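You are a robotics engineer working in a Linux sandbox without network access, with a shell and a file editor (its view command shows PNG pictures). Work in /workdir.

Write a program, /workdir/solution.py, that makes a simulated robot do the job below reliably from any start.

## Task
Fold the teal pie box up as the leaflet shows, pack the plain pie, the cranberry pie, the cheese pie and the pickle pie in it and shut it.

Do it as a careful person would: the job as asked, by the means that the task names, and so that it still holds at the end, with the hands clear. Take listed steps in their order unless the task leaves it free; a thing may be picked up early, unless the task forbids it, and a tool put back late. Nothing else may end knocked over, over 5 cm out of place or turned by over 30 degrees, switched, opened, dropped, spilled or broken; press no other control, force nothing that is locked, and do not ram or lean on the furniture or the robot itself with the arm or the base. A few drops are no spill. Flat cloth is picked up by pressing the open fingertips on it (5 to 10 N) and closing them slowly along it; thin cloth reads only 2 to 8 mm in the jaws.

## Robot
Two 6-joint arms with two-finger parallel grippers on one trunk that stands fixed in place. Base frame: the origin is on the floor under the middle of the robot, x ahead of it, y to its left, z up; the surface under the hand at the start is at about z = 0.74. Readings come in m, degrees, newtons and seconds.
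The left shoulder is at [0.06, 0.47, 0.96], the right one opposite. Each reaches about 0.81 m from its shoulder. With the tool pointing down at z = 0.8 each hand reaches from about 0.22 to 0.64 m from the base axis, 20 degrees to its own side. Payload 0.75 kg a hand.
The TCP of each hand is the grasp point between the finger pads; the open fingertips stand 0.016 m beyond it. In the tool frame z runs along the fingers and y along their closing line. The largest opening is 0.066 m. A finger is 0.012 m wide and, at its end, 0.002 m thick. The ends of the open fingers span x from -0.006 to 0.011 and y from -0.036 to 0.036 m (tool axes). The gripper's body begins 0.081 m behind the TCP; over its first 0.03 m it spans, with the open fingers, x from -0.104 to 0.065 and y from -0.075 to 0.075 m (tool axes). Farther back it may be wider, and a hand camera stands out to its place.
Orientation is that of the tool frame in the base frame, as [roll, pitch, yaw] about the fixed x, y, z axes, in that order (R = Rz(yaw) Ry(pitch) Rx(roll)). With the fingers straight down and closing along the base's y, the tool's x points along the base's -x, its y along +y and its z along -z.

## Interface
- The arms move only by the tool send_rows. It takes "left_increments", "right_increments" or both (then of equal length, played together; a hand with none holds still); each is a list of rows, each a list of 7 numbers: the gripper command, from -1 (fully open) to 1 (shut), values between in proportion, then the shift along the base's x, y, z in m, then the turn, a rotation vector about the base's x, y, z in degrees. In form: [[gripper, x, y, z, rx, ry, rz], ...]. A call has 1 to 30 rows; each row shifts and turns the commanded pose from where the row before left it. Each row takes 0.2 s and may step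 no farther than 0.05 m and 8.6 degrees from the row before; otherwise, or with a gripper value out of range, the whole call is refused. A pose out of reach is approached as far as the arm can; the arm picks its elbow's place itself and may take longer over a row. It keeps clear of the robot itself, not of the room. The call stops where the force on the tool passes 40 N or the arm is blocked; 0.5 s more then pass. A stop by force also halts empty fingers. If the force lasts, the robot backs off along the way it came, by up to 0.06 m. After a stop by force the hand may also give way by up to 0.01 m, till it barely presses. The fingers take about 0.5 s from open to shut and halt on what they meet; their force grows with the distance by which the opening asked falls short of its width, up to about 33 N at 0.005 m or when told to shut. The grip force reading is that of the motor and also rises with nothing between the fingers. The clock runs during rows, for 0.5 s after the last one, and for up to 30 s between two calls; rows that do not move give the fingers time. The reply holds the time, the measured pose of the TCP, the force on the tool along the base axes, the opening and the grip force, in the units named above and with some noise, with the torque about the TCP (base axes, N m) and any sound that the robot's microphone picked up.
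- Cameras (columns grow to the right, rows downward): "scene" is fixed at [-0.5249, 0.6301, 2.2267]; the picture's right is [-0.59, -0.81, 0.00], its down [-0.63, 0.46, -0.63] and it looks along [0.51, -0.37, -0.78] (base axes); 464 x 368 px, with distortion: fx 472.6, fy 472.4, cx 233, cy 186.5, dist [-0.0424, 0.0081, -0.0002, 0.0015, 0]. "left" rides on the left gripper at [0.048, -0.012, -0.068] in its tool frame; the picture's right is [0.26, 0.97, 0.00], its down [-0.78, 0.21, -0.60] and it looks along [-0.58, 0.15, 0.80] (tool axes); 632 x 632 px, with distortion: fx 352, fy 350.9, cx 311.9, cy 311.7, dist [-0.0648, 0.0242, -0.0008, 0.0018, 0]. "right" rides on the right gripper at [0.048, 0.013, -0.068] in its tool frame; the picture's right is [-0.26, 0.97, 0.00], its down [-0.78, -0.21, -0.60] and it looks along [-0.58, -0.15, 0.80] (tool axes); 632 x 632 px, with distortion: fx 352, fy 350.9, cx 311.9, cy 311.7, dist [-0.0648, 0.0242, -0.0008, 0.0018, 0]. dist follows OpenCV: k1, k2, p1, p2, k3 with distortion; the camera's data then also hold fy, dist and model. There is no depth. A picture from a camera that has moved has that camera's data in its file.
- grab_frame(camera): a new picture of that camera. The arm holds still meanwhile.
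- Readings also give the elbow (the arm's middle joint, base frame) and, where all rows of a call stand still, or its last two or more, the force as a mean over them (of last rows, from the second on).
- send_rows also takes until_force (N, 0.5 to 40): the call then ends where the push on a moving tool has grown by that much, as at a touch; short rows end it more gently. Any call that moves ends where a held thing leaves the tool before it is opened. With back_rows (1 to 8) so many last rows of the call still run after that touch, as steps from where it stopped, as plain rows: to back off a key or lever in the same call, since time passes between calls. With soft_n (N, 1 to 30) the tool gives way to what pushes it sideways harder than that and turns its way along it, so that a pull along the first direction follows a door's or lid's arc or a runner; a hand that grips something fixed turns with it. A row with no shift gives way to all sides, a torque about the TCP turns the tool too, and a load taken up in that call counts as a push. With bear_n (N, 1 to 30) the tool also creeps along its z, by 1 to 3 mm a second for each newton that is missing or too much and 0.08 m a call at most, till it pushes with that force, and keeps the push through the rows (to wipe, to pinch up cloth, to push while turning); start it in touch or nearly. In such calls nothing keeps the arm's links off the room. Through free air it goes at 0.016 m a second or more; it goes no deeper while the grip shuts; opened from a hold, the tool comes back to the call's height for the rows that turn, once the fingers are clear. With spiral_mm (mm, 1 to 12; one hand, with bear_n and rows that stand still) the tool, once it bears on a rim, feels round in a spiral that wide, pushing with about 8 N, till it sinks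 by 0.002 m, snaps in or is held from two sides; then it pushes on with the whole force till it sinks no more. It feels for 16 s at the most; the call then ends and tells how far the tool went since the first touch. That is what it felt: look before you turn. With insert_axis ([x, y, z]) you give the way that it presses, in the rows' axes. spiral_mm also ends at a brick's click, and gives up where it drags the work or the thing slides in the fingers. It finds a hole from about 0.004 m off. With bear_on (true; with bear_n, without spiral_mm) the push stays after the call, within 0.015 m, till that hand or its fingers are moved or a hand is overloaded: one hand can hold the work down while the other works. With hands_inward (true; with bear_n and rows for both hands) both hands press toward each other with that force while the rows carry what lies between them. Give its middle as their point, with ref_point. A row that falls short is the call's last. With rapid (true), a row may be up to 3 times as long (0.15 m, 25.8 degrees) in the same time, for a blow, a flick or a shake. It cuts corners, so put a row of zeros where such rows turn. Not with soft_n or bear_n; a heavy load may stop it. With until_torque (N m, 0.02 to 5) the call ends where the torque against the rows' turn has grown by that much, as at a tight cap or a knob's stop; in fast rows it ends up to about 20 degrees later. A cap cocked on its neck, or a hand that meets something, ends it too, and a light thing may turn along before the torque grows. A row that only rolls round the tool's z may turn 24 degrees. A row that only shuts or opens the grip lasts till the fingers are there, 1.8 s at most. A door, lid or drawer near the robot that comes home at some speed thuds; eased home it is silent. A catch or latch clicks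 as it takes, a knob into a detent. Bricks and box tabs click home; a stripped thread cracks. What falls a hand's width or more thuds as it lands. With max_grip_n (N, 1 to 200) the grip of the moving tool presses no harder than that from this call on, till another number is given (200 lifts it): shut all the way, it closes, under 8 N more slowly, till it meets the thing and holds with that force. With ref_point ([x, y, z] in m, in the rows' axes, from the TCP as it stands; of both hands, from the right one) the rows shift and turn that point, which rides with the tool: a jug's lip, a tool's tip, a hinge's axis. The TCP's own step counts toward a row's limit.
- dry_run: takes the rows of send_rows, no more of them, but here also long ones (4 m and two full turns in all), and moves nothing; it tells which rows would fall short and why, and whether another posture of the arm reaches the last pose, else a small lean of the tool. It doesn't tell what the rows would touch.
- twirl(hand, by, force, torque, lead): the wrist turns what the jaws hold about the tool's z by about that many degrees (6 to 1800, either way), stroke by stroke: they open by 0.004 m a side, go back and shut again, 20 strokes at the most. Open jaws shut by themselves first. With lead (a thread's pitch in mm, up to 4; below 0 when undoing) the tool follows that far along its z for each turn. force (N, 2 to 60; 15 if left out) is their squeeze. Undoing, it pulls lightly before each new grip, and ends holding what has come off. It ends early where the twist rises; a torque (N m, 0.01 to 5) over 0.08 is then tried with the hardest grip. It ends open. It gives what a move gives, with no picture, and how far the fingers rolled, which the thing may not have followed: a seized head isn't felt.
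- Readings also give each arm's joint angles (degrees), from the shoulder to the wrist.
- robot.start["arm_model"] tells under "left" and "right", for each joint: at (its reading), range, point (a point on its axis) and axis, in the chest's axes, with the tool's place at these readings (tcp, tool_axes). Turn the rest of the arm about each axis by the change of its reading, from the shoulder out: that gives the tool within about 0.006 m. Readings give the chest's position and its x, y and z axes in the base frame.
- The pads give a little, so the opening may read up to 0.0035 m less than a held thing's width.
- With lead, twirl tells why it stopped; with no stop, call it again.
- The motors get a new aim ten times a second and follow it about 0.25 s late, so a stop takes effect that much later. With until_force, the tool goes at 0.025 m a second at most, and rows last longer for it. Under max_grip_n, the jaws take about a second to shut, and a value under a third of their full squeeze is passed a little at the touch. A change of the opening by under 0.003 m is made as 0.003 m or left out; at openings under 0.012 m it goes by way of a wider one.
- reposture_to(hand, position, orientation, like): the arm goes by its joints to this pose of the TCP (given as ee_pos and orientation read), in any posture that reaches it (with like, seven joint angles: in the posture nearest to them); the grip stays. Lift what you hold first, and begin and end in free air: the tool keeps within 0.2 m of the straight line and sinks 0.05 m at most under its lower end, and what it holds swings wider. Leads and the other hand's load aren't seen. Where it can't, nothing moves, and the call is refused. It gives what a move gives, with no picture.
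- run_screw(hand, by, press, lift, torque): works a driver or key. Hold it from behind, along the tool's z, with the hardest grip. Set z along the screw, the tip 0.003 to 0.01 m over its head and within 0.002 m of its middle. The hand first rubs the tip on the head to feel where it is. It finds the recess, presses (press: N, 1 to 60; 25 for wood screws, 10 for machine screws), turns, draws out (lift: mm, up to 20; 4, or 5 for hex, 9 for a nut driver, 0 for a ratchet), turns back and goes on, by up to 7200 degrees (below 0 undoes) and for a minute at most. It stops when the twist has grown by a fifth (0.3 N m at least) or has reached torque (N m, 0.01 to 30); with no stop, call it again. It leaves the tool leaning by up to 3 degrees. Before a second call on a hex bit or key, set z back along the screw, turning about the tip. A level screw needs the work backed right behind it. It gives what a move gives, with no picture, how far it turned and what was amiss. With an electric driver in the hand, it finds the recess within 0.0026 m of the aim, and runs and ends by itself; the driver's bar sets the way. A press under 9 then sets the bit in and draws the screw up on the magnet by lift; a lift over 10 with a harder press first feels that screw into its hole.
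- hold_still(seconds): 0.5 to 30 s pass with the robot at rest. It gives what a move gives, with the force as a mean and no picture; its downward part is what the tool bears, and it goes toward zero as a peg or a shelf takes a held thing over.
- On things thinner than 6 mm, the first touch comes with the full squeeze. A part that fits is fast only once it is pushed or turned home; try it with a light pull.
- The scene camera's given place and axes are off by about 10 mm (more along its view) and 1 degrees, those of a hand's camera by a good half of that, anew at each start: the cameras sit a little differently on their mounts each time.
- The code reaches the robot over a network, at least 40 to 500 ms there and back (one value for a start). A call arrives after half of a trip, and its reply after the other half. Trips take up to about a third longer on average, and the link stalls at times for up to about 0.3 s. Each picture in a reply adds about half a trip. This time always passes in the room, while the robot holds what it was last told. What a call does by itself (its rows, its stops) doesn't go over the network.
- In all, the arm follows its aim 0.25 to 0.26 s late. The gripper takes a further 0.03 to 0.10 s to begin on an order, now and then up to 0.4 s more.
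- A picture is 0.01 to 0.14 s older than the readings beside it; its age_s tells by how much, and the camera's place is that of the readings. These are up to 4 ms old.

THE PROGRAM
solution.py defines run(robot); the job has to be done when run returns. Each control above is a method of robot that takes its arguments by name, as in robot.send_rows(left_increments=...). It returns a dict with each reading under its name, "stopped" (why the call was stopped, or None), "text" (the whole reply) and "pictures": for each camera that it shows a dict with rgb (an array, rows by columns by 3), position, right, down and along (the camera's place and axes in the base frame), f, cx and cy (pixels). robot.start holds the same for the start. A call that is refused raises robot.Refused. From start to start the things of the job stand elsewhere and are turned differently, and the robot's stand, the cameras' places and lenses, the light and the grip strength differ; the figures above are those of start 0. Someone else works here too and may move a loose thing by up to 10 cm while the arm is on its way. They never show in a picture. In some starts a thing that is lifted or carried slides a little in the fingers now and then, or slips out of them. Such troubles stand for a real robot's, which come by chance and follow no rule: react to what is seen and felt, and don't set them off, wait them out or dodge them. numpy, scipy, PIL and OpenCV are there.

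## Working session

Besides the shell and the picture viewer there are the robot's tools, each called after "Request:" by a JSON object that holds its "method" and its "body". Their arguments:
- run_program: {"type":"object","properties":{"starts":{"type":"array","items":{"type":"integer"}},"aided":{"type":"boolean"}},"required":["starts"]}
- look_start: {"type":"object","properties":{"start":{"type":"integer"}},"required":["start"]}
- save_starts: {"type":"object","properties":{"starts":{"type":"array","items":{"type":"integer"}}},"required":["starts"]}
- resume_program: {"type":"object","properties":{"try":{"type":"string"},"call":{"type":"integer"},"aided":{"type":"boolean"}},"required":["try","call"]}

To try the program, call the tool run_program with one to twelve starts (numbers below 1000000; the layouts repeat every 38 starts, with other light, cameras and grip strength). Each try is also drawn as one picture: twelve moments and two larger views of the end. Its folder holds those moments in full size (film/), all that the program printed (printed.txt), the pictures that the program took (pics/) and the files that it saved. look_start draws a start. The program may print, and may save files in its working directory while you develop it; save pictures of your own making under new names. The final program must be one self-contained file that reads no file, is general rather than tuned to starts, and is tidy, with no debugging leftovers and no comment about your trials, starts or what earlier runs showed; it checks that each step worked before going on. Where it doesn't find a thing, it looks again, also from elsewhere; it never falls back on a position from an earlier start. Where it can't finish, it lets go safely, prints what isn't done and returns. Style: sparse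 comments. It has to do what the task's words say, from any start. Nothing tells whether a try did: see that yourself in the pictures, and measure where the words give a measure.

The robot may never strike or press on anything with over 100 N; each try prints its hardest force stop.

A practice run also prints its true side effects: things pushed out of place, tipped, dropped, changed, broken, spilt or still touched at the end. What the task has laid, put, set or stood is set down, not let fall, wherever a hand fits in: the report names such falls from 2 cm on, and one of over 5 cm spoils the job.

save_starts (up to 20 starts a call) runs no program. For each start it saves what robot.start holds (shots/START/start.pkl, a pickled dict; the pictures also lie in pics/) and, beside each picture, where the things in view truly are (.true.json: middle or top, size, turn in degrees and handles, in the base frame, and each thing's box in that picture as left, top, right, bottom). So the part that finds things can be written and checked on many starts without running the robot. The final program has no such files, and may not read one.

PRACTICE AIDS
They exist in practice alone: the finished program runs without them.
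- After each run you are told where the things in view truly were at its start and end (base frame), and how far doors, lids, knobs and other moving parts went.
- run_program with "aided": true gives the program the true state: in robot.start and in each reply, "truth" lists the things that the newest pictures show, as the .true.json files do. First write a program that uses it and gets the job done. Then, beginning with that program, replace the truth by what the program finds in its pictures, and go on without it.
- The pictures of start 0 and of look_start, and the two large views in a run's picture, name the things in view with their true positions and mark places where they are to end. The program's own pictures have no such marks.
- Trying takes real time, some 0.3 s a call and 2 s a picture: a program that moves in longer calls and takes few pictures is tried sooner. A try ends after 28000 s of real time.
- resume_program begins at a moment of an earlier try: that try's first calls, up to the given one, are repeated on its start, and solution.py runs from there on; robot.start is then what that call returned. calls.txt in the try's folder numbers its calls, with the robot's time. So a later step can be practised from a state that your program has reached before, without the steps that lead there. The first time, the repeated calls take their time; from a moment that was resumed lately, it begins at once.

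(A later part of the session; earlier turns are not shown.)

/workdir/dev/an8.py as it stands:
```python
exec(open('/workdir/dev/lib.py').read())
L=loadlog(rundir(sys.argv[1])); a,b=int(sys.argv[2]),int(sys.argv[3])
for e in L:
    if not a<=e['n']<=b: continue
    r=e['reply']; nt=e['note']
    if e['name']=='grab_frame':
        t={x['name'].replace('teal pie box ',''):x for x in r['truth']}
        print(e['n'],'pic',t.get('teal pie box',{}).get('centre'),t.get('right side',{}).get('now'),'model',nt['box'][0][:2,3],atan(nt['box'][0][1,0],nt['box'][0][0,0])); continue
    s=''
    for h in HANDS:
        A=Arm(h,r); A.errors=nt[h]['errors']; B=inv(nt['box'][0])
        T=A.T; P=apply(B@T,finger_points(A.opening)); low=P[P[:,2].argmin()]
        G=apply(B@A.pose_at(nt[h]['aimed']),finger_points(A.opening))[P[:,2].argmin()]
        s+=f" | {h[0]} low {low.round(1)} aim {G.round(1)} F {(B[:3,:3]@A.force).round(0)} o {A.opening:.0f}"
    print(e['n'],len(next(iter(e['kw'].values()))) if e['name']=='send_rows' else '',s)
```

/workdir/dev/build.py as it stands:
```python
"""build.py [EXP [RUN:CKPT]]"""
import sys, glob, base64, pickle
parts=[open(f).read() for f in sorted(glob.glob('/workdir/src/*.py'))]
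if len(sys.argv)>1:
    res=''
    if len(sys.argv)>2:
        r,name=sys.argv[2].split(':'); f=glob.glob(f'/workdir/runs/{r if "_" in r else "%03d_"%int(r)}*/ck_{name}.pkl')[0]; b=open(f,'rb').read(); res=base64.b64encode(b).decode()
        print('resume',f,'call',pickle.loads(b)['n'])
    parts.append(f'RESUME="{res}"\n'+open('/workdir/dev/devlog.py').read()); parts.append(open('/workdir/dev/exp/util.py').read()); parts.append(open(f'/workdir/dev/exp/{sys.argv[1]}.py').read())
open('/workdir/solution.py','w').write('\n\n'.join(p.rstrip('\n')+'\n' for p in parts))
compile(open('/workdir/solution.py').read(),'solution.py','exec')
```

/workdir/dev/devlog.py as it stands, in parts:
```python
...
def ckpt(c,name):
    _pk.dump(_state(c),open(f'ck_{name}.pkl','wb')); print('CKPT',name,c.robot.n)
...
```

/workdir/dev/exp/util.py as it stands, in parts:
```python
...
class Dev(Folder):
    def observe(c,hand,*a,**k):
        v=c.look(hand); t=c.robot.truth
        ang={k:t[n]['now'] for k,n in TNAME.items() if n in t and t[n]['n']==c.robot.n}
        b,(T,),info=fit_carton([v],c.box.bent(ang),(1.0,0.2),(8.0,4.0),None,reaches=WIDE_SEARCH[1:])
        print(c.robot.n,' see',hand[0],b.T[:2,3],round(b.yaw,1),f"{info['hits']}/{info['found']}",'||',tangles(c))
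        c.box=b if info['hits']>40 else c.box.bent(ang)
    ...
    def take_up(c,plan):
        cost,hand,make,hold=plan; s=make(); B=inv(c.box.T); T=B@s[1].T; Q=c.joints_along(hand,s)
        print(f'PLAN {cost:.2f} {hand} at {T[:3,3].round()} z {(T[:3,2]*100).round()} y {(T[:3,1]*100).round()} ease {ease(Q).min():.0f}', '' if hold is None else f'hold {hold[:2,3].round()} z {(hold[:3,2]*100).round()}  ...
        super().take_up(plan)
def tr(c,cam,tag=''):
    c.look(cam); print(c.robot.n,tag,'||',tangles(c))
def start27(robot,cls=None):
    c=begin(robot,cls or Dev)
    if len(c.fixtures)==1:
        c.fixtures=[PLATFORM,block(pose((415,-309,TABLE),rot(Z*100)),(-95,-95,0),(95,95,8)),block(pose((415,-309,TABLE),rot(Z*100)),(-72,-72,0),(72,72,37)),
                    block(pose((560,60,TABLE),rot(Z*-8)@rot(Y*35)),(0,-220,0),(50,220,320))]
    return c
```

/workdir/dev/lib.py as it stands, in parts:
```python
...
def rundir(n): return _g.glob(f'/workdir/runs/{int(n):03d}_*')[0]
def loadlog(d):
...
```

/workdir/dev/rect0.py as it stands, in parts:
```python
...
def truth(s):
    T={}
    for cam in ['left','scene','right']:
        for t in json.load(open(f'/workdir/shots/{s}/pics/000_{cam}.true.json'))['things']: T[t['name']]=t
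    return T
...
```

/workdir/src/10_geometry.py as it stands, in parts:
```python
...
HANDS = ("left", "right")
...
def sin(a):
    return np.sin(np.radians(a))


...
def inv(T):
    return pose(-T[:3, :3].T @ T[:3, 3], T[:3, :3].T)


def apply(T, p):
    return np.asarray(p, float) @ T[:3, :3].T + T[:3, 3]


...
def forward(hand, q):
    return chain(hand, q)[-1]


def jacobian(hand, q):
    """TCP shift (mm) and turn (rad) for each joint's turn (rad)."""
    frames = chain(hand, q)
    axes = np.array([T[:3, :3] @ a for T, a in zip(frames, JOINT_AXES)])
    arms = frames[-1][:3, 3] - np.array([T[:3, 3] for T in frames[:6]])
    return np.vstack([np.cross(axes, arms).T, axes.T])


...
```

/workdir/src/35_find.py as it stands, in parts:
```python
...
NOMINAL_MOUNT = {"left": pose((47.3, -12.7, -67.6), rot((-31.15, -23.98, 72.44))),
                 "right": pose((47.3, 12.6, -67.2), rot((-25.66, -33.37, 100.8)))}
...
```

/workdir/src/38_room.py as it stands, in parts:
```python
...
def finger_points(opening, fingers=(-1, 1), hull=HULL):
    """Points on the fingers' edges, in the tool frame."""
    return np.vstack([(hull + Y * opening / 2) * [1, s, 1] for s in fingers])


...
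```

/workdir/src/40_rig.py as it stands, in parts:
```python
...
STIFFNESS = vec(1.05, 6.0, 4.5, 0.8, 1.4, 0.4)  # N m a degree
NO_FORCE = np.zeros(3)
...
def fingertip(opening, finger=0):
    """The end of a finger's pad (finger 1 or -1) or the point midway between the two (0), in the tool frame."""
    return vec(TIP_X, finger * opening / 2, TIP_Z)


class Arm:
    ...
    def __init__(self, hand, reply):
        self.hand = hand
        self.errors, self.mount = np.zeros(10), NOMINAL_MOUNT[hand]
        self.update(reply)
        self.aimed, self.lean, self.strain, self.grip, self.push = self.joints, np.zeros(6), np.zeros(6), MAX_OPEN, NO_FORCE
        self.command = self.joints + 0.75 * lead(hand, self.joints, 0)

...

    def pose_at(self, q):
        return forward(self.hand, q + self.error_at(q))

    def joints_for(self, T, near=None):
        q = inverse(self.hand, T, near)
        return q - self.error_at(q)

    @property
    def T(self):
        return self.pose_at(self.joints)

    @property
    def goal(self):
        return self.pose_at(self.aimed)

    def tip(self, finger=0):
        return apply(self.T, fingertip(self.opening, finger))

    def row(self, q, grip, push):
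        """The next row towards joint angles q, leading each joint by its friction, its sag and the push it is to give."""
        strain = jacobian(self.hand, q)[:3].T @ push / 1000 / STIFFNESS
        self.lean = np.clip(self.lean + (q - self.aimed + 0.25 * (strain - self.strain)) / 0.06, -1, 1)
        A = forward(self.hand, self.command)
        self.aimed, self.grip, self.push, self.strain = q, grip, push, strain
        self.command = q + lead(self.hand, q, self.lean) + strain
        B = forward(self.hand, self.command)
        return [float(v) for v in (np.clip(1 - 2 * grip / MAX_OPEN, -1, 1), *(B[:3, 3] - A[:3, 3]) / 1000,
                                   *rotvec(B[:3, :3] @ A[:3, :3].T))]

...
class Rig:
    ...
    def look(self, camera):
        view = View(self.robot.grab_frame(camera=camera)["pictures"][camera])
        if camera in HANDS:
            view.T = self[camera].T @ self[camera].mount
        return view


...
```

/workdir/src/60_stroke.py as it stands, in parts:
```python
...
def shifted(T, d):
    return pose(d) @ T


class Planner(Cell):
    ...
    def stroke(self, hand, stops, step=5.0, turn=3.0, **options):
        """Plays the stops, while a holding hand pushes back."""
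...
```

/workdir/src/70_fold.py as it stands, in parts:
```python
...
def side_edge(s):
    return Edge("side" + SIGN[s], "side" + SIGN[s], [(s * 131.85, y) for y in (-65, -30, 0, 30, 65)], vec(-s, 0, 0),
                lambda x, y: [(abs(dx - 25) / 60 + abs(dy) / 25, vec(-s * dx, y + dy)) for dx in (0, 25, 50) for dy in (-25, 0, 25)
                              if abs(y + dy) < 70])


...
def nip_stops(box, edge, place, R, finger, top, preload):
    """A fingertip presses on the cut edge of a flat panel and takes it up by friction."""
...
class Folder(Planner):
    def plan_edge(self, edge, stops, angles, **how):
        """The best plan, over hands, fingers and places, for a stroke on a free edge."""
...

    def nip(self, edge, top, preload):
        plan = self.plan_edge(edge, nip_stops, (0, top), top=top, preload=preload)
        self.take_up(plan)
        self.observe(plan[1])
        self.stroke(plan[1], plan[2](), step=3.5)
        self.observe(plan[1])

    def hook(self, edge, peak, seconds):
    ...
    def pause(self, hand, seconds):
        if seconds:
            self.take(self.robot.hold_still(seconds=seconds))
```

Request:
{"method": "resume_program", "body": {"try": "011_start27", "call": 28, "aided": true}}

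```text
start 27: the program ran to its end; ended at 382 s after 81 calls; force stops 0; side effects: pie box is still touched; picture: runs/021_start27/film.png
truly, at the start (base frame, m): teal pie box middle [0.365, 0.06, 0.741], turned -12.0 degrees; plain pie middle [0.466, -0.345, 0.76], turned 100.0 degrees; teal pie box inside top [0.366, 0.062, 0.743], turned -12.0 degrees; cranberry pie middle [0.45, -0.258, 0.76], turned 140.0 degrees; cheese pie middle [0.379, -0.36, 0.76], turned -180.0 degrees; pickle pie middle [0.363, -0.274, 0.76], turned -140.0 degrees; teal pie box left front ear middle [0.235, -0.032, 0.741], turned to -0.0 degrees (shut 90.0, open 0.0); teal pie box left side middle [0.258, 0.082, 0.741], turned to 0.0 degrees (shut 90.0, open 0.0); teal pie box front wall middle [0.342, -0.052, 0.741], turned to -0.0 degrees (shut 90.0, open 0.0); teal pie box wall top middle [0.337, -0.077, 0.741], turned to 0.0 degrees (shut 90.0, open 0.0); teal pie box inner wall middle [0.332, -0.102, 0.741], turned to 0.0 degrees (shut 90.0, open 0.0); pie tray middle [0.415, -0.309, 0.744], turned 100.0 degrees; teal pie box right front ear middle [0.449, -0.076, 0.741], turned to -0.0 degrees (shut 90.0, open 0.0); teal pie box left back ear middle [0.281, 0.194, 0.741], turned to 0.0 degrees (shut 90.0, open 0.0); teal pie box right side middle [0.472, 0.039, 0.741], turned to 0.0 degrees (shut 90.0, open 0.0); teal pie box back wall middle [0.388, 0.172, 0.741], turned to -0.0 degrees (shut 90.0, open 0.0)
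truly, at the end (base frame, m): teal pie box middle [0.366, 0.06, 0.741], turned -11.0 degrees; plain pie middle [0.466, -0.345, 0.76], turned 100.0 degrees; teal pie box inside top [0.367, 0.061, 0.743], turned -11.0 degrees; cranberry pie middle [0.45, -0.258, 0.76], turned 140.0 degrees; cheese pie middle [0.379, -0.36, 0.76], turned -180.0 degrees; pickle pie middle [0.363, -0.274, 0.76], turned -140.0 degrees; teal pie box left side middle [0.259, 0.081, 0.741], turned to 0.0 degrees (shut 90.0, open 0.0); teal pie box front wall middle [0.344, -0.052, 0.741], turned to -0.0 degrees (shut 90.0, open 0.0); teal pie box right side middle [0.473, 0.038, 0.742], turned to 1.4 degrees (shut 90.0, open 0.0); teal pie box wall top middle [0.339, -0.078, 0.742], turned to 0.0 degrees (shut 90.0, open 0.0); teal pie box left front ear middle [0.236, -0.033, 0.742], turned to 0.0 degrees (shut 90.0, open 0.0); teal pie box right front ear middle [0.45, -0.076, 0.742], turned to -0.0 degrees (shut 90.0, open 0.0); teal pie box inner wall middle [0.334, -0.103, 0.742], turned to -0.0 degrees (shut 90.0, open 0.0); teal pie box back wall middle [0.389, 0.172, 0.741], turned to 0.0 degrees (shut 90.0, open 0.0); teal pie box left back ear middle [0.282, 0.192, 0.742], turned to 0.0 degrees (shut 90.0, open 0.0); teal pie box right back ear middle [0.496, 0.149, 0.742], turned to -0.0 degrees (shut 90.0, open 0.0)
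truly, parts that move: teal pie box left front ear turns from 90 (shut) to 0 (open) degrees: -0 at the start, -0 to -0 on the way, 0 at the end; teal pie box left side turns from 90 (shut) to 0 (open) degrees: 0 at the start, 0 to 0 on the way, 0 at the end; teal pie box front wall turns from 90 (shut) to 0 (open) degrees: -0 at the start, -0 to -0 on the way, -0 at the end; teal pie box wall top turns from 90 (shut) to 0 (open) degrees: 0 at the start, 0 to 0 on the way, 0 at the end; teal pie box inner wall turns from 90 (shut) to 0 (open) degrees: 0 at the start, 0 to 0 on the way, -0 at the end; teal pie box right front ear turns from 90 (shut) to 0 (open) degrees: -0 at the start, -0 to -0 on the way, -0 at the end; teal pie box left back ear turns from 90 (shut) to 0 (open) degrees: 0 at the start, 0 to 0 on the way, 0 at the end; teal pie box right side turns from 90 (shut) to 0 (open) degrees: 0 at the start, 0 to 1.4 on the way, 1.4 at the end
FOLD 90 3
PLAN 1.60 right at [123. -40.  17.] z [-29.  60. -74.] y [ 89. -10. -44.] ease 6 hold [-30. -30.] z [ 14.  -1. -99.] y [  -6. -100.] cpu 8
62  see r [363.8  60.9] -11.3 150/153 || box [365.  61. 741.] yaw -12.0 tilt 0 side+=1
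64   peak lag [26.6 -8.5 -0.3] || box [365.  61. 741.] yaw -12.0 tilt 0 side+=1
67  see r [364.   60.8] -11.3 184/186 || box [365.  61. 741.] yaw -12.0 tilt 0 side+=1
FOLD 90 15
PLAN 1.59 right at [123. -40.  17.] z [-29.  60. -74.] y [ 89. -10. -44.] ease 7 hold [-30. -30.] z [ 14.  -1. -99.] y [  -6. -100.] cpu 10
69  see r [363.8  61. ] -11.4 148/151 || box [365.  61. 741.] yaw -12.0 tilt 0 side+=1
71   peak lag [27.2 -8.  -1.4] || box [365.  61. 741.] yaw -12.0 tilt 0 side+=1
74  see r [364.4  60.4] -11.3 180/184 || box [365.  60. 741.] yaw -12.0 tilt 0 side+=1
FOLD 90 30
PLAN 1.61 right at [123. -40.  17.] z [-29.  60. -74.] y [ 89. -11. -44.] ease 6 hold [-30. -30.] z [ 14.  -1. -99.] y [  -6. -100.] cpu 12
76  see r [364.1  60.7] -11.3 151/154 || box [365.  60. 741.] yaw -12.0 tilt 0 side+=1
78   peak lag [27.3 -7.5 -1.2] || box [365.  60. 741.] yaw -12.0 tilt 0 side+=1
81  see r [364.6  60.5] -11.3 184/187 || box [366.  60. 741.] yaw -12.0 tilt 0 side+=1
FOLD 125 0
PLAN 1.86 right at [123. -40.  17.] z [-29.  60. -74.] y [ 89. -11. -44.] ease 6 hold [-32. -31.] z [ 27.   5. -96.] y [ 20. -98.] cpu 16
86  see r [364.5  60.4] -11.3 153/155 || box [366.  60. 741.] yaw -12.0 tilt 0 side+=1
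89   peak lag [24.2 -2.3  3.7] || box [366.  60. 741.] yaw -12.0 tilt 0 side+=1
91  see r [364.8  60.3] -11.2 174/176 || box [366.  60. 741.] yaw -11.0 tilt 0 side+=1
FOLD 125 10
PLAN 1.65 right at [123. -40.  17.] z [-29.  60. -74.] y [ 89. -11. -44.] ease 6 hold [-32. -31.] z [ 27.   5. -96.] y [ 20. -98.] cpu 19
93  see r [364.5  60.1] -11.2 147/148 || box [366.  60. 741.] yaw -11.0 tilt 0 side+=1
96   peak lag [24.5 -3.   3.5] || box [366.  60. 741.] yaw -11.0 tilt 0 side+=1
99  see r [364.9  60.2] -11.0 164/170 || box [366.  60. 741.] yaw -11.0 tilt 0 side+=1
FOLD 125 30
PLAN 1.67 right at [123. -40.  17.] z [-29.  60. -74.] y [ 89. -11. -44.] ease 6 hold [-32. -31.] z [ 27.   5. -96.] y [ 20. -98.] cpu 21
101  see r [365.1  60.1] -11.2 142/147 || box [366.  60. 741.] yaw -11.0 tilt 0 side+=1
104   peak lag [24.1 -1.5  4.5] || box [366.  60. 741.] yaw -11.0 tilt 0 side+=1
107  see r [365.4  59.8] -11.0 169/173 || box [366.  59. 741.] yaw -11.0 tilt 0 side+=1
109 later || box [366.  60. 741.] yaw -11.0 tilt 0 side+=1
CKPT done 109
```

```bash
cd /workdir && cat > dev/p.sh <<'E'
#!/bin/bash
d=$(ls -d /workdir/runs/* | sort | tail -1); [ -n "$1" ] && d=$(ls -d /workdir/runs/$(printf %03d $((10#$1)))_* | head -1)
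sed -e 's/  */ /g' -e 's/\. / /g' -e 's/\.\]/]/g' -e 's/\[ /[/g' -e 's/ 741\] yaw/]/' -e 's/\.0 tilt 0//' $d/printed.txt | cut -c1-230
E
chmod +x dev/p.sh; dev/p.sh
```

```text
PLAN 1.45 right at [123 -73 24] z [-30 49 -82] y [91 -11 -40] ease 9 hold [-26 -65] z [26 -9 -96] y [32 95] cpu 1
32 see r [363.7 60.4] -11.3 127/127 || box [365 60] -12 
35 see r [363.8 60.6] -11.3 113/113 || box [365 60] -12 
PLAN 1.17 right at [123 -73 24] z [-30 49 -82] y [91 -11 -40] ease 10 hold [-26 -65] z [26 -9 -96] y [32 95] cpu 2
37 see r [363.9 60.5] -11.3 118/118 || box [365 60] -12 
40 see r [363.4 61 ] -11.2 111/111 || box [365 60] -12 
PLAN 1.17 right at [123 -73 24] z [-30 49 -82] y [91 -11 -40] ease 9 hold [-26 -65] z [26 -9 -96] y [32 95] cpu 3
42 see r [363.8 60.5] -11.3 120/120 || box [365 61] -12 
45 see r [363.4 60.5] -11.3 112/112 || box [365 61] -12 
PLAN 1.16 right at [123 -73 24] z [-30 49 -82] y [91 -11 -40] ease 10 hold [-26 -65] z [26 -9 -96] y [32 95] cpu 3
47 see r [363.8 61.1] -11.4 117/117 || box [365 61] -12 
50 see r [363.6 60.8] -11.4 113/113 || box [365 61] -12 
CKPT nip 50
FOLD 90 0
PLAN 1.83 right at [123 -40 16] z [-29 60 -74] y [89 -10 -44] ease 6 hold [-30 -30] z [14 -1 -99] y [-6 -100] cpu 6
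56 see r [363.5 61.4] -11.3 137/140 || box [365 61] -12 
58 peak lag [26.2 -9.3 -0.7] || box [365 61] -12 side+=1
60 see r [364.1 60.8] -11.3 182/184 || box [365 61] -12 side+=1
FOLD 90 3
PLAN 1.60 right at [123 -40 17] z [-29 60 -74] y [89 -10 -44] ease 6 hold [-30 -30] z [14 -1 -99] y [-6 -100] cpu 8
62 see r [363.8 60.9] -11.3 150/153 || box [365 61] -12 side+=1
64 peak lag [26.6 -8.5 -0.3] || box [365 61] -12 side+=1
67 see r [364 60.8] -11.3 184/186 || box [365 61] -12 side+=1
FOLD 90 15
PLAN 1.59 right at [123 -40 17] z [-29 60 -74] y [89 -10 -44] ease 7 hold [-30 -30] z [14 -1 -99] y [-6 -100] cpu 10
69 see r [363.8 61 ] -11.4 148/151 || box [365 61] -12 side+=1
71 peak lag [27.2 -8 -1.4] || box [365 61] -12 side+=1
74 see r [364.4 60.4] -11.3 180/184 || box [365 60] -12 side+=1
FOLD 90 30
PLAN 1.61 right at [123 -40 17] z [-29 60 -74] y [89 -11 -44] ease 6 hold [-30 -30] z [14 -1 -99] y [-6 -100] cpu 12
76 see r [364.1 60.7] -11.3 151/154 || box [365 60] -12 side+=1
78 peak lag [27.3 -7.5 -1.2] || box [365 60] -12 side+=1
81 see r [364.6 60.5] -11.3 184/187 || box [366 60] -12 side+=1
FOLD 125 0
PLAN 1.86 right at [123 -40 17] z [-29 60 -74] y [89 -11 -44] ease 6 hold [-32 -31] z [27 5 -96] y [20 -98] cpu 16
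86 see r [364.5 60.4] -11.3 153/155 || box [366 60] -12 side+=1
89 peak lag [24.2 -2.3 3.7] || box [366 60] -12 side+=1
91 see r [364.8 60.3] -11.2 174/176 || box [366 60] -11 side+=1
FOLD 125 10
PLAN 1.65 right at [123 -40 17] z [-29 60 -74] y [89 -11 -44] ease 6 hold [-32 -31] z [27 5 -96] y [20 -98] cpu 19
93 see r [364.5 60.1] -11.2 147/148 || box [366 60] -11 side+=1
96 peak lag [24.5 -3 3.5] || box [366 60] -11 side+=1
99 see r [364.9 60.2] -11.0 164/170 || box [366 60] -11 side+=1
FOLD 125 30
PLAN 1.67 right at [123 -40 17] z [-29 60 -74] y [89 -11 -44] ease 6 hold [-32 -31] z [27 5 -96] y [20 -98] cpu 21
101 see r [365.1 60.1] -11.2 142/147 || box [366 60] -11 side+=1
104 peak lag [24.1 -1.5 4.5] || box [366 60] -11 side+=1
107 see r [365.4 59.8] -11.0 169/173 || box [366 59] -11 side+=1
109 later || box [366 60] -11 side+=1
CKPT done 109
```

```bash
cd /workdir && python3 dev/an8.py 21 31 36 | cut -c1-200; python3 - <<'E'
exec(open('/workdir/dev/lib.py').read())
L=loadlog(rundir(21))
e=[e for e in L if e['n']==33][0]
print(np.array(e['kw']['right_increments'])[:,1:4].cumsum(0).T.round(4)*1000)
print(np.array(e['kw']['left_increments'])[:,1:4].cumsum(0).T.round(4)*1000)
E
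ls runs/021_start27/film
```

```text
31 11  | l low [-20. -31.   4.] aim [-18.  -29.8   2.7] F [ 2. -4. 20.] o 66 | r low [144.4 -68.5  32.8] aim [143.9 -69.4  32. ] F [-4. -6.  2.] o 44
32 pic [0.365, 0.06, 0.741] 0.0 model [364.87  61.36] -11.278313063261221
33 30  | l low [-19.  -29.8   3.9] aim [-17.  -28.6   2.7] F [ 5. -5. 22.] o 66 | r low [147.3 -70.2  12.2] aim [147.4 -69.4  11.8] F [-7. -7.  1.] o 44
34 7  | l low [-19.  -29.8   4. ] aim [-17.  -28.6   2.7] F [ 4. -6. 22.] o 66 | r low [153.  -70.7  25.4] aim [153.7 -69.4  26.8] F [ 6.  7. -4.] o 44
35 pic [0.365, 0.06, 0.741] -0.0 model [363.71  60.36] -11.263718879385946
36 3  | l low [-19.1 -30.    4. ] aim [-17.  -28.9   2.7] F [ 3. -4. 19.] o 66 | r low [143.7 -69.6  32.2] aim [143.9 -69.4  32. ] F [ 8.  8. -4.] o 44
[[ -0.6  -5.3  -5.7  -6.1  -6.5  -6.8  -7.2  -7.6  -8.   -8.4  -8.8  -9.8  -8.6 -12.3 -16.  -28.4 -40.7 -38.9 -38.9 -39.  -39.4 -40.  -40.6 -22.4  -7.4  -8.3  -5.2
   -2.2   0.9   4. ]
 [ -1.   -3.6  -3.5  -3.4  -3.3  -3.2  -3.1  -3.   -2.9  -2.8  -2.7  -5.5   0.8   2.6   4.3  11.6  18.7  20.7  20.2  19.9  19.9  20.   20.1   9.9   0.9  -2.3  -3.
   -3.7  -4.3  -5. ]
 [ 14.6  -8.6 -11.8 -15.  -18.2 -21.4 -24.6 -27.8 -31.  -34.2 -37.4 -42.6 -21.9 -21.6 -21.2 -24.2 -27.2 -17.7 -16.2 -14.5 -12.6 -10.7  -8.8  -6.3  -3.7 -21.2 -21.2
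  -21.1 -21.1 -21. ]]
[[ 0.   0.   0.   0.   0.   0.   0.   0.   0.   0.   0.   0.   1.2  2.5  3.7 11.5 17.9 17.9 17.9 18.  18.  18.1 18.2  7.9 -0.1 -0.1 -0.1 -0.1 -0.1 -0.1]
 [ 0.   0.   0.   0.   0.   0.   0.   0.   0.   0.   0.   0.   0.3  0.5  0.8  2.1  2.6  2.6  2.6  2.6  2.6  2.6  2.6  0.5 -0.  -0.  -0.  -0.  -0.  -0. ]
 [ 0.   0.   0.   0.   0.   0.   0.   0.   0.   0.   0.   0.   0.3  0.7  1.1  3.7  6.4  6.4  6.4  6.4  6.4  6.4  6.5  3.2 -0.  -0.  -0.  -0.  -0.  -0. ]]
00_76s.png
01_91s.png
02_112s.png
03_123s.png
04_141s.png
05_160s.png
06_184s.png
07_219s.png
08_266s.png
09_282s.png
10_348s.png
11_382s.png
```

```bash
cd /workdir && cat >> dev/exp/util.py <<'E'
def low(c,h,q=None):
    P=apply(inv(c.box.T)@(c[h].T if q is None else c[h].pose_at(q)),finger_points(c[h].opening)); return P[P[:,2].argmin()]
def slow(c,h,stops,step=3.5):
    for s in stops:
        c.stroke(h,[s],step=step); print('   ',low(c,h),'aim',low(c,h,c[h].aimed),'push',inv(c.box.T)[:3,:3]@s.push,'dq',(c[h].aimed-c[h].joints).round(2).tolist(),f'o {c[h].opening:.1f}')
E
cat > dev/exp/e2.py <<'E'
def run(robot):
    c=start27(robot); e=side_edge(1)
    plan=c.plan_edge(e,nip_stops,(0,15),top=15,preload=6); c.take_up(plan); h=plan[1]
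    c.observe(h); ckpt(c,'ready')
    s=plan[2](); slow(c,h,s[1:8]); tr(c,h); c.stroke(h,s[-3:])
E
python3 dev/build.py e2 11:survey
```

```text
resume /workdir/runs/011_start27/ck_survey.pkl call 28
```

Request:
{"method": "resume_program", "body": {"try": "011_start27", "call": 28, "aided": true}}

```text
start 27: the program ran to its end; ended at 106 s after 13 calls; force stops 0; side effects: pie box is still touched; pie box front is still touched; picture: runs/022_start27/film.png
truly, at the start (base frame, m): teal pie box middle [0.365, 0.06, 0.741], turned -12.0 degrees; plain pie middle [0.466, -0.345, 0.76], turned 100.0 degrees; teal pie box inside top [0.366, 0.062, 0.743], turned -12.0 degrees; cranberry pie middle [0.45, -0.258, 0.76], turned 140.0 degrees; cheese pie middle [0.379, -0.36, 0.76], turned -180.0 degrees; pickle pie middle [0.363, -0.274, 0.76], turned -140.0 degrees; teal pie box left front ear middle [0.235, -0.032, 0.741], turned to -0.0 degrees (shut 90.0, open 0.0); teal pie box left side middle [0.258, 0.082, 0.741], turned to 0.0 degrees (shut 90.0, open 0.0); teal pie box front wall middle [0.342, -0.052, 0.741], turned to -0.0 degrees (shut 90.0, open 0.0); teal pie box wall top middle [0.337, -0.077, 0.741], turned to 0.0 degrees (shut 90.0, open 0.0); teal pie box inner wall middle [0.332, -0.102, 0.741], turned to 0.0 degrees (shut 90.0, open 0.0); pie tray middle [0.415, -0.309, 0.744], turned 100.0 degrees; teal pie box right front ear middle [0.449, -0.076, 0.741], turned to -0.0 degrees (shut 90.0, open 0.0); teal pie box left back ear middle [0.281, 0.194, 0.741], turned to 0.0 degrees (shut 90.0, open 0.0); teal pie box right side middle [0.472, 0.039, 0.741], turned to 0.0 degrees (shut 90.0, open 0.0); teal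 pie box back wall middle [0.388, 0.172, 0.741], turned to -0.0 degrees (shut 90.0, open 0.0)
truly, at the end (base frame, m): teal pie box middle [0.366, 0.06, 0.741], turned -12.0 degrees; plain pie middle [0.466, -0.345, 0.76], turned 100.0 degrees; teal pie box inside top [0.366, 0.062, 0.743], turned -12.0 degrees; cranberry pie middle [0.45, -0.258, 0.76], turned 140.0 degrees; cheese pie middle [0.379, -0.36, 0.76], turned -180.0 degrees; pickle pie middle [0.363, -0.274, 0.76], turned -140.0 degrees; teal pie box front wall middle [0.343, -0.052, 0.741], turned to -0.0 degrees (shut 90.0, open 0.0); teal pie box right front ear middle [0.449, -0.076, 0.742], turned to 0.0 degrees (shut 90.0, open 0.0); teal pie box wall top middle [0.337, -0.077, 0.741], turned to 0.0 degrees (shut 90.0, open 0.0); teal pie box right side middle [0.472, 0.038, 0.742], turned to 0.2 degrees (shut 90.0, open 0.0); teal pie box left front ear middle [0.235, -0.033, 0.742], turned to 0.0 degrees (shut 90.0, open 0.0); teal pie box inner wall middle [0.332, -0.102, 0.742], turned to 0.0 degrees (shut 90.0, open 0.0); teal pie box left side middle [0.259, 0.082, 0.741], turned to 0.0 degrees (shut 90.0, open 0.0); teal pie box back wall middle [0.388, 0.172, 0.741], turned to 0.0 degrees (shut 90.0, open 0.0); teal pie box right back ear middle [0.495, 0.149, 0.742], turned to 0.0 degrees (shut 90.0, open 0.0); teal pie box left back ear middle [0.282, 0.193, 0.742], turned to 0.0 degrees (shut 90.0, open 0.0)
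truly, parts that move: teal pie box left front ear turns from 90 (shut) to 0 (open) degrees: -0 at the start, -0 to -0 on the way, 0 at the end; teal pie box left side turns from 90 (shut) to 0 (open) degrees: 0 at the start, 0 to 0 on the way, 0 at the end; teal pie box front wall turns from 90 (shut) to 0 (open) degrees: -0 at the start, -0 to -0 on the way, -0 at the end; teal pie box wall top turns from 90 (shut) to 0 (open) degrees: 0 at the start, 0 to 0 on the way, 0 at the end; teal pie box inner wall turns from 90 (shut) to 0 (open) degrees: 0 at the start, 0 to 0 on the way, 0 at the end; teal pie box right front ear turns from 90 (shut) to 0 (open) degrees: -0 at the start, -0 to -0 on the way, 0 at the end; teal pie box left back ear turns from 90 (shut) to 0 (open) degrees: 0 at the start, 0 to 0 on the way, 0 at the end; teal pie box right side turns from 90 (shut) to 0 (open) degrees: 0 at the start, 0 to 5.2 on the way, 0.2 at the end
PLAN 1.45 right at [123. -73.  24.] z [-30.  49. -82.] y [ 91. -11. -40.] ease 9 hold [-26. -65.] z [ 26.  -9. -96.] y [32. 95.] cpu 2
32  see r [364.   60.1] -11.2 128/129 || box [366.  60. 741.] yaw -12.0 tilt 0 
CKPT ready 32
    [139.3 -69.6   0.1] aim [139.9 -69.4  -0. ] push [0. 0. 0.] dq [-0.02, 0.1, -0.19, -0.05, 0.06, 0.1] o 44.0
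    [139.5 -69.5   0. ] aim [139.5 -69.4   0.2] push [ 0.  0. -3.] dq [0.02, 0.11, -0.3, -0.16, 0.25, 0.41] o 43.2
    [134.8 -71.3   0.2] aim [133.  -69.5  -0. ] push [-1.  0. -2.] dq [0.11, 0.37, -0.58, 0.3, 0.49, 0.3] o 44.2
    [134.2 -71.6   0.2] aim [133.5 -69.5  -0.3] push [-6. -0. -2.] dq [0.12, 0.43, -0.73, 0.14, 0.3, 0.81] o 45.3
    [134.3 -71.6   2. ] aim [133.5 -69.5   1.7] push [-6.  0. -0.] dq [0.19, 0.32, -0.59, 0.0, 0.14, 0.83] o 45.3
    [134.3 -71.6   2.8] aim [133.4 -69.5   3.7] push [-6.   0.  -0.1] dq [0.18, 0.22, -0.63, -0.06, 0.31, 0.85] o 45.4
    [133.8 -71.5   4.2] aim [133.3 -69.5   5.6] push [-6.  -0.  -0.1] dq [0.13, 0.14, -0.55, 0.01, 0.28, 0.74] o 45.4
40  || box [366.  60. 741.] yaw -12.0 tilt 0 side+=5
```

```bash
cd /workdir && python3 - <<'E'
p='/workdir/src/70_fold.py'; s=open(p).read()
s=s.replace('''        self.stroke(plan[1], plan[2](), step=3.5)
        self.observe(plan[1])
''','''        hand, stops = plan[1], plan[2]()
        for part in (stops[1:3], stops[3:4], stops[4:5]):
            self.stroke(hand, part, step=3.5)
        self.stroke(hand, stops[5:-3], step=3)
        self.pause(hand, seconds)
        self.stroke(hand, stops[-3:])
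        self.observe(hand)
''').replace("def nip(self, edge, top, preload):","def nip(self, edge, top, preload, seconds=0):")
open(p,'w').write(s)
E
cat > dev/exp/e2.py <<'E'
def run(robot):
    c=start27(robot); e=side_edge(1)
    for k in range(4):
        c.nip(e,35,6)
        if c.box.angles['side+']>8: break
    else: return
    ckpt(c,'nip')
    for peak,sec in ((90,0),(90,3),(90,15),(90,30),(125,0),(125,10),(125,30)):
        print('FOLD',peak,sec); c.hook(e,peak,sec)
        if c.box.angles['side+']<15: return
    c.robot.hold_still(seconds=30); tr(c,'left','later')
    ckpt(c,'done')
E
python3 dev/build.py e2 22:ready
```

```text
resume /workdir/runs/022_start27/ck_ready.pkl call 32
```

Request:
{"method": "resume_program", "body": {"try": "022_start27", "call": 32, "aided": true}}

```text
start 27: the program ran to its end; ended at 148 s after 36 calls; force stops 0; side effects: pie box is still touched; pie box front is still touched; picture: runs/023_start27/film.png
truly, at the start (base frame, m): teal pie box middle [0.365, 0.06, 0.741], turned -12.0 degrees; plain pie middle [0.466, -0.345, 0.76], turned 100.0 degrees; teal pie box inside top [0.366, 0.062, 0.743], turned -12.0 degrees; cranberry pie middle [0.45, -0.258, 0.76], turned 140.0 degrees; cheese pie middle [0.379, -0.36, 0.76], turned -180.0 degrees; pickle pie middle [0.363, -0.274, 0.76], turned -140.0 degrees; teal pie box left front ear middle [0.235, -0.032, 0.741], turned to -0.0 degrees (shut 90.0, open 0.0); teal pie box left side middle [0.258, 0.082, 0.741], turned to 0.0 degrees (shut 90.0, open 0.0); teal pie box front wall middle [0.342, -0.052, 0.741], turned to -0.0 degrees (shut 90.0, open 0.0); teal pie box wall top middle [0.337, -0.077, 0.741], turned to 0.0 degrees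 (shut 90.0, open 0.0); teal pie box inner wall middle [0.332, -0.102, 0.741], turned to 0.0 degrees (shut 90.0, open 0.0); pie tray middle [0.415, -0.309, 0.744], turned 100.0 degrees; teal pie box right front ear middle [0.449, -0.076, 0.741], turned to -0.0 degrees (shut 90.0, open 0.0); teal pie box left back ear middle [0.281, 0.194, 0.741], turned to 0.0 degrees (shut 90.0, open 0.0); teal pie box right side middle [0.472, 0.039, 0.741], turned to 0.0 degrees (shut 90.0, open 0.0); teal pie box back wall middle [0.388, 0.172, 0.741], turned to -0.0 degrees (shut 90.0, open 0.0)
truly, at the end (base frame, m): teal pie box middle [0.365, 0.06, 0.741], turned -12.0 degrees; plain pie middle [0.466, -0.345, 0.76], turned 100.0 degrees; teal pie box inside top [0.366, 0.062, 0.743], turned -12.0 degrees; cranberry pie middle [0.45, -0.258, 0.76], turned 140.0 degrees; cheese pie middle [0.379, -0.36, 0.76], turned -180.0 degrees; pickle pie middle [0.363, -0.274, 0.76], turned -140.0 degrees; teal pie box front wall middle [0.342, -0.052, 0.741], turned to -0.0 degrees (shut 90.0, open 0.0); teal pie box wall top middle [0.337, -0.077, 0.741], turned to 0.0 degrees (shut 90.0, open 0.0); teal pie box right front ear middle [0.449, -0.077, 0.742], turned to 0.0 degrees (shut 90.0, open 0.0); teal pie box left front ear middle [0.235, -0.032, 0.742], turned to 0.0 degrees (shut 90.0, open 0.0); teal pie box right side middle [0.472, 0.038, 0.742], turned to 0.0 degrees (shut 90.0, open 0.0); teal pie box inner wall middle [0.332, -0.102, 0.742], turned to 0.0 degrees (shut 90.0, open 0.0); teal pie box left side middle [0.259, 0.082, 0.742], turned to 0.0 degrees (shut 90.0, open 0.0); teal pie box back wall middle [0.389, 0.172, 0.741], turned to -0.0 degrees (shut 90.0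, open 0.0); teal pie box left back ear middle [0.282, 0.193, 0.742], turned to 0.0 degrees (shut 90.0, open 0.0); teal pie box right back ear middle [0.495, 0.149, 0.742], turned to 0.0 degrees (shut 90.0, open 0.0)
truly, parts that move: teal pie box left front ear turns from 90 (shut) to 0 (open) degrees: -0 at the start, -0 to -0 on the way, 0 at the end; teal pie box left side turns from 90 (shut) to 0 (open) degrees: 0 at the start, 0 to 0 on the way, 0 at the end; teal pie box front wall turns from 90 (shut) to 0 (open) degrees: -0 at the start, -0 to -0 on the way, -0 at the end; teal pie box wall top turns from 90 (shut) to 0 (open) degrees: 0 at the start, 0 to 0 on the way, 0 at the end; teal pie box inner wall turns from 90 (shut) to 0 (open) degrees: 0 at the start, 0 to 0 on the way, 0 at the end; teal pie box right front ear turns from 90 (shut) to 0 (open) degrees: -0 at the start, -0 to -0 on the way, 0 at the end; teal pie box left back ear turns from 90 (shut) to 0 (open) degrees: 0 at the start, 0 to 0 on the way, 0 at the end; teal pie box right side turns from 90 (shut) to 0 (open) degrees: 0 at the start, 0 to 0.4 on the way, 0 at the end
PLAN 1.17 right at [123. -73.  24.] z [-30.  49. -82.] y [ 91. -11. -40.] ease 11 hold [-26. -65.] z [ 26.  -9. -96.] y [32. 95.] cpu 1
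34  see r [364.1  60.3] -11.3 121/123 || box [366.  60. 741.] yaw -12.0 tilt 0 
39   peak lag [27.1 -7.6 11.1] || box [366.  60. 741.] yaw -12.0 tilt 0 
41  see r [364.   60.1] -11.3 145/147 || box [366.  60. 741.] yaw -12.0 tilt 0 
PLAN 1.16 right at [123. -73.  24.] z [-30.  49. -82.] y [ 91. -11. -40.] ease 11 hold [-26. -65.] z [ 26.  -9. -96.] y [32. 95.] cpu 2
43  see r [364.   60.1] -11.3 117/118 || box [366.  60. 741.] yaw -12.0 tilt 0 
48   peak lag [27.3 -5.6 10.8] || box [365.  60. 741.] yaw -12.0 tilt 0 
50  see r [364.1  60.1] -11.3 140/140 || box [365.  60. 741.] yaw -12.0 tilt 0 
PLAN 1.17 right at [123. -73.  24.] z [-30.  49. -82.] y [ 91. -11. -40.] ease 11 hold [-26. -65.] z [ 26.  -9. -96.] y [32. 95.] cpu 3
52  see r [363.8  60.1] -11.3 122/124 || box [365.  60. 741.] yaw -12.0 tilt 0 
57   peak lag [26.7 -5.8 10.9] || box [365.  60. 741.] yaw -12.0 tilt 0 
59  see r [364.2  60.6] -11.3 147/148 || box [365.  60. 741.] yaw -12.0 tilt 0 
PLAN 1.17 right at [123. -73.  24.] z [-30.  49. -82.] y [ 91. -11. -40.] ease 10 hold [-26. -65.] z [ 26.  -9. -96.] y [32. 95.] cpu 4
61  see r [364.  60.] -11.3 120/121 || box [365.  60. 741.] yaw -12.0 tilt 0 
66   peak lag [27.9 -8.  10.6] || box [365.  60. 742.] yaw -12.0 tilt 0 
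68  see r [363.8  60.1] -11.3 158/162 || box [365.  60. 741.] yaw -12.0 tilt 0
```

```bash
cd /workdir && python3 dev/an8.py 23 34 47 | sed 's/| l low.*| r/r/' | cut -c1-200; python3 dev/an8.py 22 32 40 | sed 's/| l low.*| r/r/' | cut -c1-200
```

```text
34 pic [0.366, 0.06, 0.741] 0.0 model [364.02  60.13] -11.241820627829284
35 11  r low [139.5 -70.1   0. ] aim [139.6 -69.4   0.1] F [2. 1. 9.] o 43
36 3  r low [134.9 -71.   -0. ] aim [132.9 -69.5  -0. ] F [ 9.  7. -2.] o 44
37 1  r low [134.2 -71.2   0.3] aim [133.4 -69.5  -0.3] F [14.  8. -3.] o 45
38 12  r low [ 98.3 -61.   14.8] aim [125.4 -69.4  26.3] F [ 9.  9. -8.] o 44
39 pic [0.366, 0.06, 0.741] 0.0 model [364.12  60.25] -11.256866902693677
40 11  r low [148.4 -69.9  41.3] aim [147.4 -69.4  41.3] F [-0.  0. -4.] o 44
41 pic [0.366, 0.06, 0.741] 0.0 model [364.12  60.25] -11.256866902693677
42 3  r low [144.  -70.4  30.4] aim [143.9 -69.4  32. ] F [2. 2. 2.] o 44
43 pic [0.366, 0.06, 0.741] 0.0 model [363.95  60.08] -11.279531346296892
44 11  r low [139.1 -70.8   0.1] aim [139.6 -69.4   0.1] F [-1. -2.  6.] o 44
45 3  r low [135.9 -71.3   0. ] aim [133.  -69.5  -0. ] F [ 9.  7. -1.] o 44
46 1  r low [134.5 -71.1   0.4] aim [133.3 -69.5  -0.2] F [14.  7. -1.] o 45
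47 12  r low [ 98.1 -63.   15.1] aim [125.4 -69.4  26.3] F [ 9.  9. -7.] o 44
32 pic [0.366, 0.06, 0.741] 0.0 model [364.87  61.36] -11.278313063261221
33 10  r low [139.3 -69.6   0.1] aim [139.9 -69.4  -0. ] F [ 1. -1.  4.] o 44
34 1  r low [139.5 -69.5   0. ] aim [139.5 -69.4   0.2] F [3. 2. 9.] o 43
35 3  r low [134.8 -71.3   0.2] aim [133.  -69.5  -0. ] F [ 9.  7. -2.] o 44
36 1  r low [134.2 -71.6   0.2] aim [133.5 -69.5  -0.3] F [11.  4. -3.] o 45
37 1  r low [134.3 -71.6   2. ] aim [133.5 -69.5   1.7] F [16.  7. -4.] o 45
38 1  r low [134.3 -71.6   2.8] aim [133.4 -69.5   3.7] F [12.  4. -4.] o 45
39 1  r low [133.8 -71.5   4.2] aim [133.3 -69.5   5.6] F [12.  5. -6.] o 45
40 pic [0.366, 0.06, 0.741] 5.2 model [364.02  60.13] -11.241820627829284
```

```bash
cd /workdir && cat > dev/exp/e2.py <<'E'
def run(robot):
    c=start27(robot); e=side_edge(1)
    plan=c.plan_edge(e,nip_stops,(0,35),top=35,preload=6); h=plan[1]; c.take_up(plan)
    R,f,place=plan[2].__defaults__
    for pre in (6,9,12):
        c.observe(h); print('PRE',pre)
        s=nip_stops(c.box,e,place,c.box.T[:3,:3]@R,f,18,pre)
        for part in (s[1:3],s[3:4],s[4:5]): c.stroke(h,part,step=3.5)
        print(low(c,h))
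        for x in s[5:-3]:
            c.stroke(h,[x],step=1); c.look(h); a=c.robot.truth['right side']['now']
            print(f'  aim {x.box.angles["side+"]:.0f} true {a} edge z {45*sin(a):.1f}',low(c,h),'dq',(c[h].aimed-c[h].joints).round(2).tolist(),f'o {c[h].opening:.1f}')
            if low(c,h)[0]<120: break
        c.stroke(h,[x._replace(push=NO_FORCE)]+s[-2:])
    c.observe(h)
E
python3 dev/build.py e2 22:ready
```

```text
resume /workdir/runs/022_start27/ck_ready.pkl call 32
```

Request:
{"method": "resume_program", "body": {"try": "022_start27", "call": 32, "aided": true}}

```text
start 27: the program ran to its end; ended at 148 s after 51 calls; force stops 0; side effects: pie box is still touched; pie box front is still touched; picture: runs/024_start27/film.png
truly, at the start (base frame, m): teal pie box middle [0.365, 0.06, 0.741], turned -12.0 degrees; plain pie middle [0.466, -0.345, 0.76], turned 100.0 degrees; teal pie box inside top [0.366, 0.062, 0.743], turned -12.0 degrees; cranberry pie middle [0.45, -0.258, 0.76], turned 140.0 degrees; cheese pie middle [0.379, -0.36, 0.76], turned -180.0 degrees; pickle pie middle [0.363, -0.274, 0.76], turned -140.0 degrees; teal pie box left front ear middle [0.235, -0.032, 0.741], turned to -0.0 degrees (shut 90.0, open 0.0); teal pie box left side middle [0.258, 0.082, 0.741], turned to 0.0 degrees (shut 90.0, open 0.0); teal pie box front wall middle [0.342, -0.052, 0.741], turned to -0.0 degrees (shut 90.0, open 0.0); teal pie box wall top middle [0.337, -0.077, 0.741], turned to 0.0 degrees (shut 90.0, open 0.0); teal pie box inner wall middle [0.332, -0.102, 0.741], turned to 0.0 degrees (shut 90.0, open 0.0); pie tray middle [0.415, -0.309, 0.744], turned 100.0 degrees; teal pie box right front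 ear middle [0.449, -0.076, 0.741], turned to -0.0 degrees (shut 90.0, open 0.0); teal pie box left back ear middle [0.281, 0.194, 0.741], turned to 0.0 degrees (shut 90.0, open 0.0); teal pie box right side middle [0.472, 0.039, 0.741], turned to 0.0 degrees (shut 90.0, open 0.0); teal pie box back wall middle [0.388, 0.172, 0.741], turned to -0.0 degrees (shut 90.0, open 0.0)
truly, at the end (base frame, m): teal pie box middle [0.365, 0.059, 0.741], turned -12.0 degrees; plain pie middle [0.466, -0.345, 0.76], turned 100.0 degrees; teal pie box inside top [0.365, 0.061, 0.743], turned -12.0 degrees; cranberry pie middle [0.45, -0.258, 0.76], turned 140.0 degrees; cheese pie middle [0.379, -0.36, 0.76], turned -180.0 degrees; pickle pie middle [0.363, -0.274, 0.76], turned -140.0 degrees; teal pie box front wall middle [0.341, -0.052, 0.741], turned to -0.0 degrees (shut 90.0, open 0.0); teal pie box right front ear middle [0.447, -0.077, 0.742], turned to 0.0 degrees (shut 90.0, open 0.0); teal pie box wall top middle [0.336, -0.078, 0.741], turned to 0.0 degrees (shut 90.0, open 0.0); teal pie box right side middle [0.471, 0.037, 0.742], turned to 0.1 degrees (shut 90.0, open 0.0); teal pie box left front ear middle [0.234, -0.032, 0.742], turned to 0.0 degrees (shut 90.0, open 0.0); teal pie box inner wall middle [0.33, -0.103, 0.742], turned to 0.0 degrees (shut 90.0, open 0.0); teal pie box left side middle [0.258, 0.082, 0.742], turned to 0.0 degrees (shut 90.0, open 0.0); teal pie box back wall middle [0.388, 0.171, 0.741], turned to 0.0 degrees (shut 90.0, open 0.0); teal pie box right back ear middle [0.494, 0.148, 0.742], turned to 0.0 degrees (shut 90.0, open 0.0); teal pie box left back ear middle [0.281, 0.193, 0.742], turned to 0.0 degrees (shut 90.0, open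 0.0)
truly, parts that move: teal pie box left front ear turns from 90 (shut) to 0 (open) degrees: -0 at the start, -0 to -0 on the way, 0 at the end; teal pie box left side turns from 90 (shut) to 0 (open) degrees: 0 at the start, 0 to 0 on the way, 0 at the end; teal pie box front wall turns from 90 (shut) to 0 (open) degrees: -0 at the start, -0 to -0 on the way, -0 at the end; teal pie box wall top turns from 90 (shut) to 0 (open) degrees: 0 at the start, 0 to 0 on the way, 0 at the end; teal pie box inner wall turns from 90 (shut) to 0 (open) degrees: 0 at the start, 0 to 0 on the way, 0 at the end; teal pie box right front ear turns from 90 (shut) to 0 (open) degrees: -0 at the start, -0 to -0 on the way, 0 at the end; teal pie box left back ear turns from 90 (shut) to 0 (open) degrees: 0 at the start, 0 to 0 on the way, 0 at the end; teal pie box right side turns from 90 (shut) to 0 (open) degrees: 0 at the start, 0 to 15 on the way, 0.1 at the end
PLAN 1.17 right at [123. -73.  24.] z [-30.  49. -82.] y [ 91. -11. -40.] ease 11 hold [-26. -65.] z [ 26.  -9. -96.] y [32. 95.] cpu 1
34  see r [364.1  60.1] -11.2 119/120 || box [366.  60. 741.] yaw -12.0 tilt 0 
PRE 6
[134.2 -71.3   0.3]
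  aim 3 true 3.6 edge z 2.8 [134.1 -71.5   2.9] dq [0.13, 0.42, -0.65, 0.08, 0.21, 0.51] o 45.3
  aim 6 true 4.2 edge z 3.3 [134.1 -71.5   3.4] dq [0.16, 0.21, -0.66, -0.09, 0.4, 0.57] o 45.4
  aim 9 true 7.0 edge z 5.5 [133.7 -71.8   5.4] dq [0.14, 0.27, -0.82, -0.05, 0.51, 0.67] o 45.3
  aim 12 true 8.7 edge z 6.8 [133.8 -71.7   6.9] dq [0.17, 0.09, -0.63, -0.05, 0.48, 0.69] o 45.4
  aim 15 true 0.0 edge z 0.0 [ 95.7 -56.3   9.1] dq [-3.33, 0.37, -1.28, -0.24, -0.56, 0.17] o 44.0
49  see r [363.9  59.8] -11.3 117/118 || box [366.  60. 741.] yaw -12.0 tilt 0 
PRE 9
[134.1 -71.2   0.4]
  aim 3 true 3.5 edge z 2.7 [133.9 -71.3   3.2] dq [0.16, 0.34, -0.46, -0.01, -0.13, 0.86] o 45.9
  aim 6 true 6.5 edge z 5.1 [133.9 -71.2   5.3] dq [0.17, 0.36, -0.59, -0.14, 0.07, 0.96] o 45.8
  aim 9 true 7.6 edge z 6.0 [133.7 -71.4   6.1] dq [0.14, 0.26, -0.65, -0.05, 0.28, 0.86] o 45.8
  aim 12 true 9.8 edge z 7.7 [133.5 -71.3   7.8] dq [0.12, 0.14, -0.51, 0.02, 0.28, 0.67] o 45.8
  aim 15 true 12.4 edge z 9.7 [133.1 -71.5   9.8] dq [0.14, 0.09, -0.48, 0.02, 0.23, 0.79] o 46.1
  aim 18 true 0.1 edge z 0.1 [ 95.5 -55.8  10. ] dq [-3.37, 0.11, -1.02, -0.19, -0.42, -0.19] o 44.0
66  see r [363.4  60. ] -11.4 114/117 || box [365.  60. 741.] yaw -12.0 tilt 0 
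PRE 12
[133.7 -70.7   0.5]
  aim 3 true 4.8 edge z 3.8 [133.8 -70.8   4.1] dq [0.16, 0.4, -0.45, -0.2, -0.25, 1.18] o 46.6
  aim 6 true 8.0 edge z 6.3 [133.5 -71.1   6.6] dq [0.17, 0.56, -0.78, -0.27, -0.0, 1.35] o 46.2
  aim 9 true 9.4 edge z 7.3 [133.4 -70.8   7.8] dq [0.13, 0.43, -0.72, -0.23, 0.16, 1.35] o 46.2
  aim 12 true 11.8 edge z 9.2 [133.  -71.2   9.6] dq [0.11, 0.46, -0.88, -0.2, 0.28, 1.47] o 46.4
  aim 15 true 13.0 edge z 10.1 [132.8 -71.5  10.3] dq [0.12, 0.22, -0.68, -0.07, 0.25, 1.27] o 46.4
  aim 18 true 15.0 edge z 11.6 [132.4 -71.6  12. ] dq [0.17, 0.05, -0.42, -0.03, 0.02, 1.2] o 46.4
83  see r [363.   59.6] -11.5 117/119 || box [365.  59. 741.] yaw -12.0 tilt 0
```

```bash
cd /workdir && python3 - <<'E'
p='/workdir/src/40_rig.py'; s=open(p).read()
s=s.replace('''        strain = jacobian(self.hand, q)[:3].T @ push / 1000 / STIFFNESS
''','''        lever = forward(self.hand, q)[:3, :3] @ fingertip(grip, self.finger)
        strain = jacobian(self.hand, q).T @ np.r_[push, np.cross(lever, push)] / 1000 / STIFFNESS
''')
s=s.replace('''        self.errors, self.mount = np.zeros(10), NOMINAL_MOUNT[hand]
''','''        self.errors, self.mount, self.finger = np.zeros(10), NOMINAL_MOUNT[hand], 0
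''')
s=s.replace('''    def row(self, q, grip, push):''','''    @property
    def lag(self):
        """How far the working fingertip is short of where it was sent."""
        return apply(self.goal - self.T, fingertip(self.grip, self.finger))

    def row(self, q, grip, push):''')
open(p,'w').write(s)
E
cat > dev/exp/e2.py <<'E'
def run(robot):
    c=start27(robot); e=side_edge(1)
    for h in HANDS: c[h].finger=0
    plan=c.plan_edge(e,nip_stops,(0,35),top=35,preload=6); h=plan[1]; c.take_up(plan)
    R,f,place=plan[2].__defaults__; c[h].finger=f
    for pre in (4,6,8):
        c.observe(h); print('PRE',pre)
        s=nip_stops(c.box,e,place,c.box.T[:3,:3]@R,f,24,pre)
        for part in (s[1:3],s[3:4],s[4:5]): c.stroke(h,part,step=3.5)
        d=c[h].lag; print(low(c,h),'lag',inv(c.box.T)[:3,:3]@d)
        s=[x._replace(T=shifted(x.T,-d*[1,1,0])) for x in s]
        for x in s[5:-3]:
            c.stroke(h,[x],step=1); c.look(h); a=c.robot.truth['right side']['now']
            print(f'  aim {x.box.angles["side+"]:.0f} true {a} edge z {45*sin(a):.1f}',low(c,h),'dq',(c[h].aimed-c[h].joints).round(2).tolist(),f'o {c[h].opening:.1f}',inv(c.box.T)[:3,:3]@c[h].force)
            if low(c,h)[0]<120: break
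        c.stroke(h,[x._replace(push=NO_FORCE)]+s[-2:])
    c.observe(h)
E
python3 dev/build.py e2 22:ready
```

```text
resume /workdir/runs/022_start27/ck_ready.pkl call 32
```

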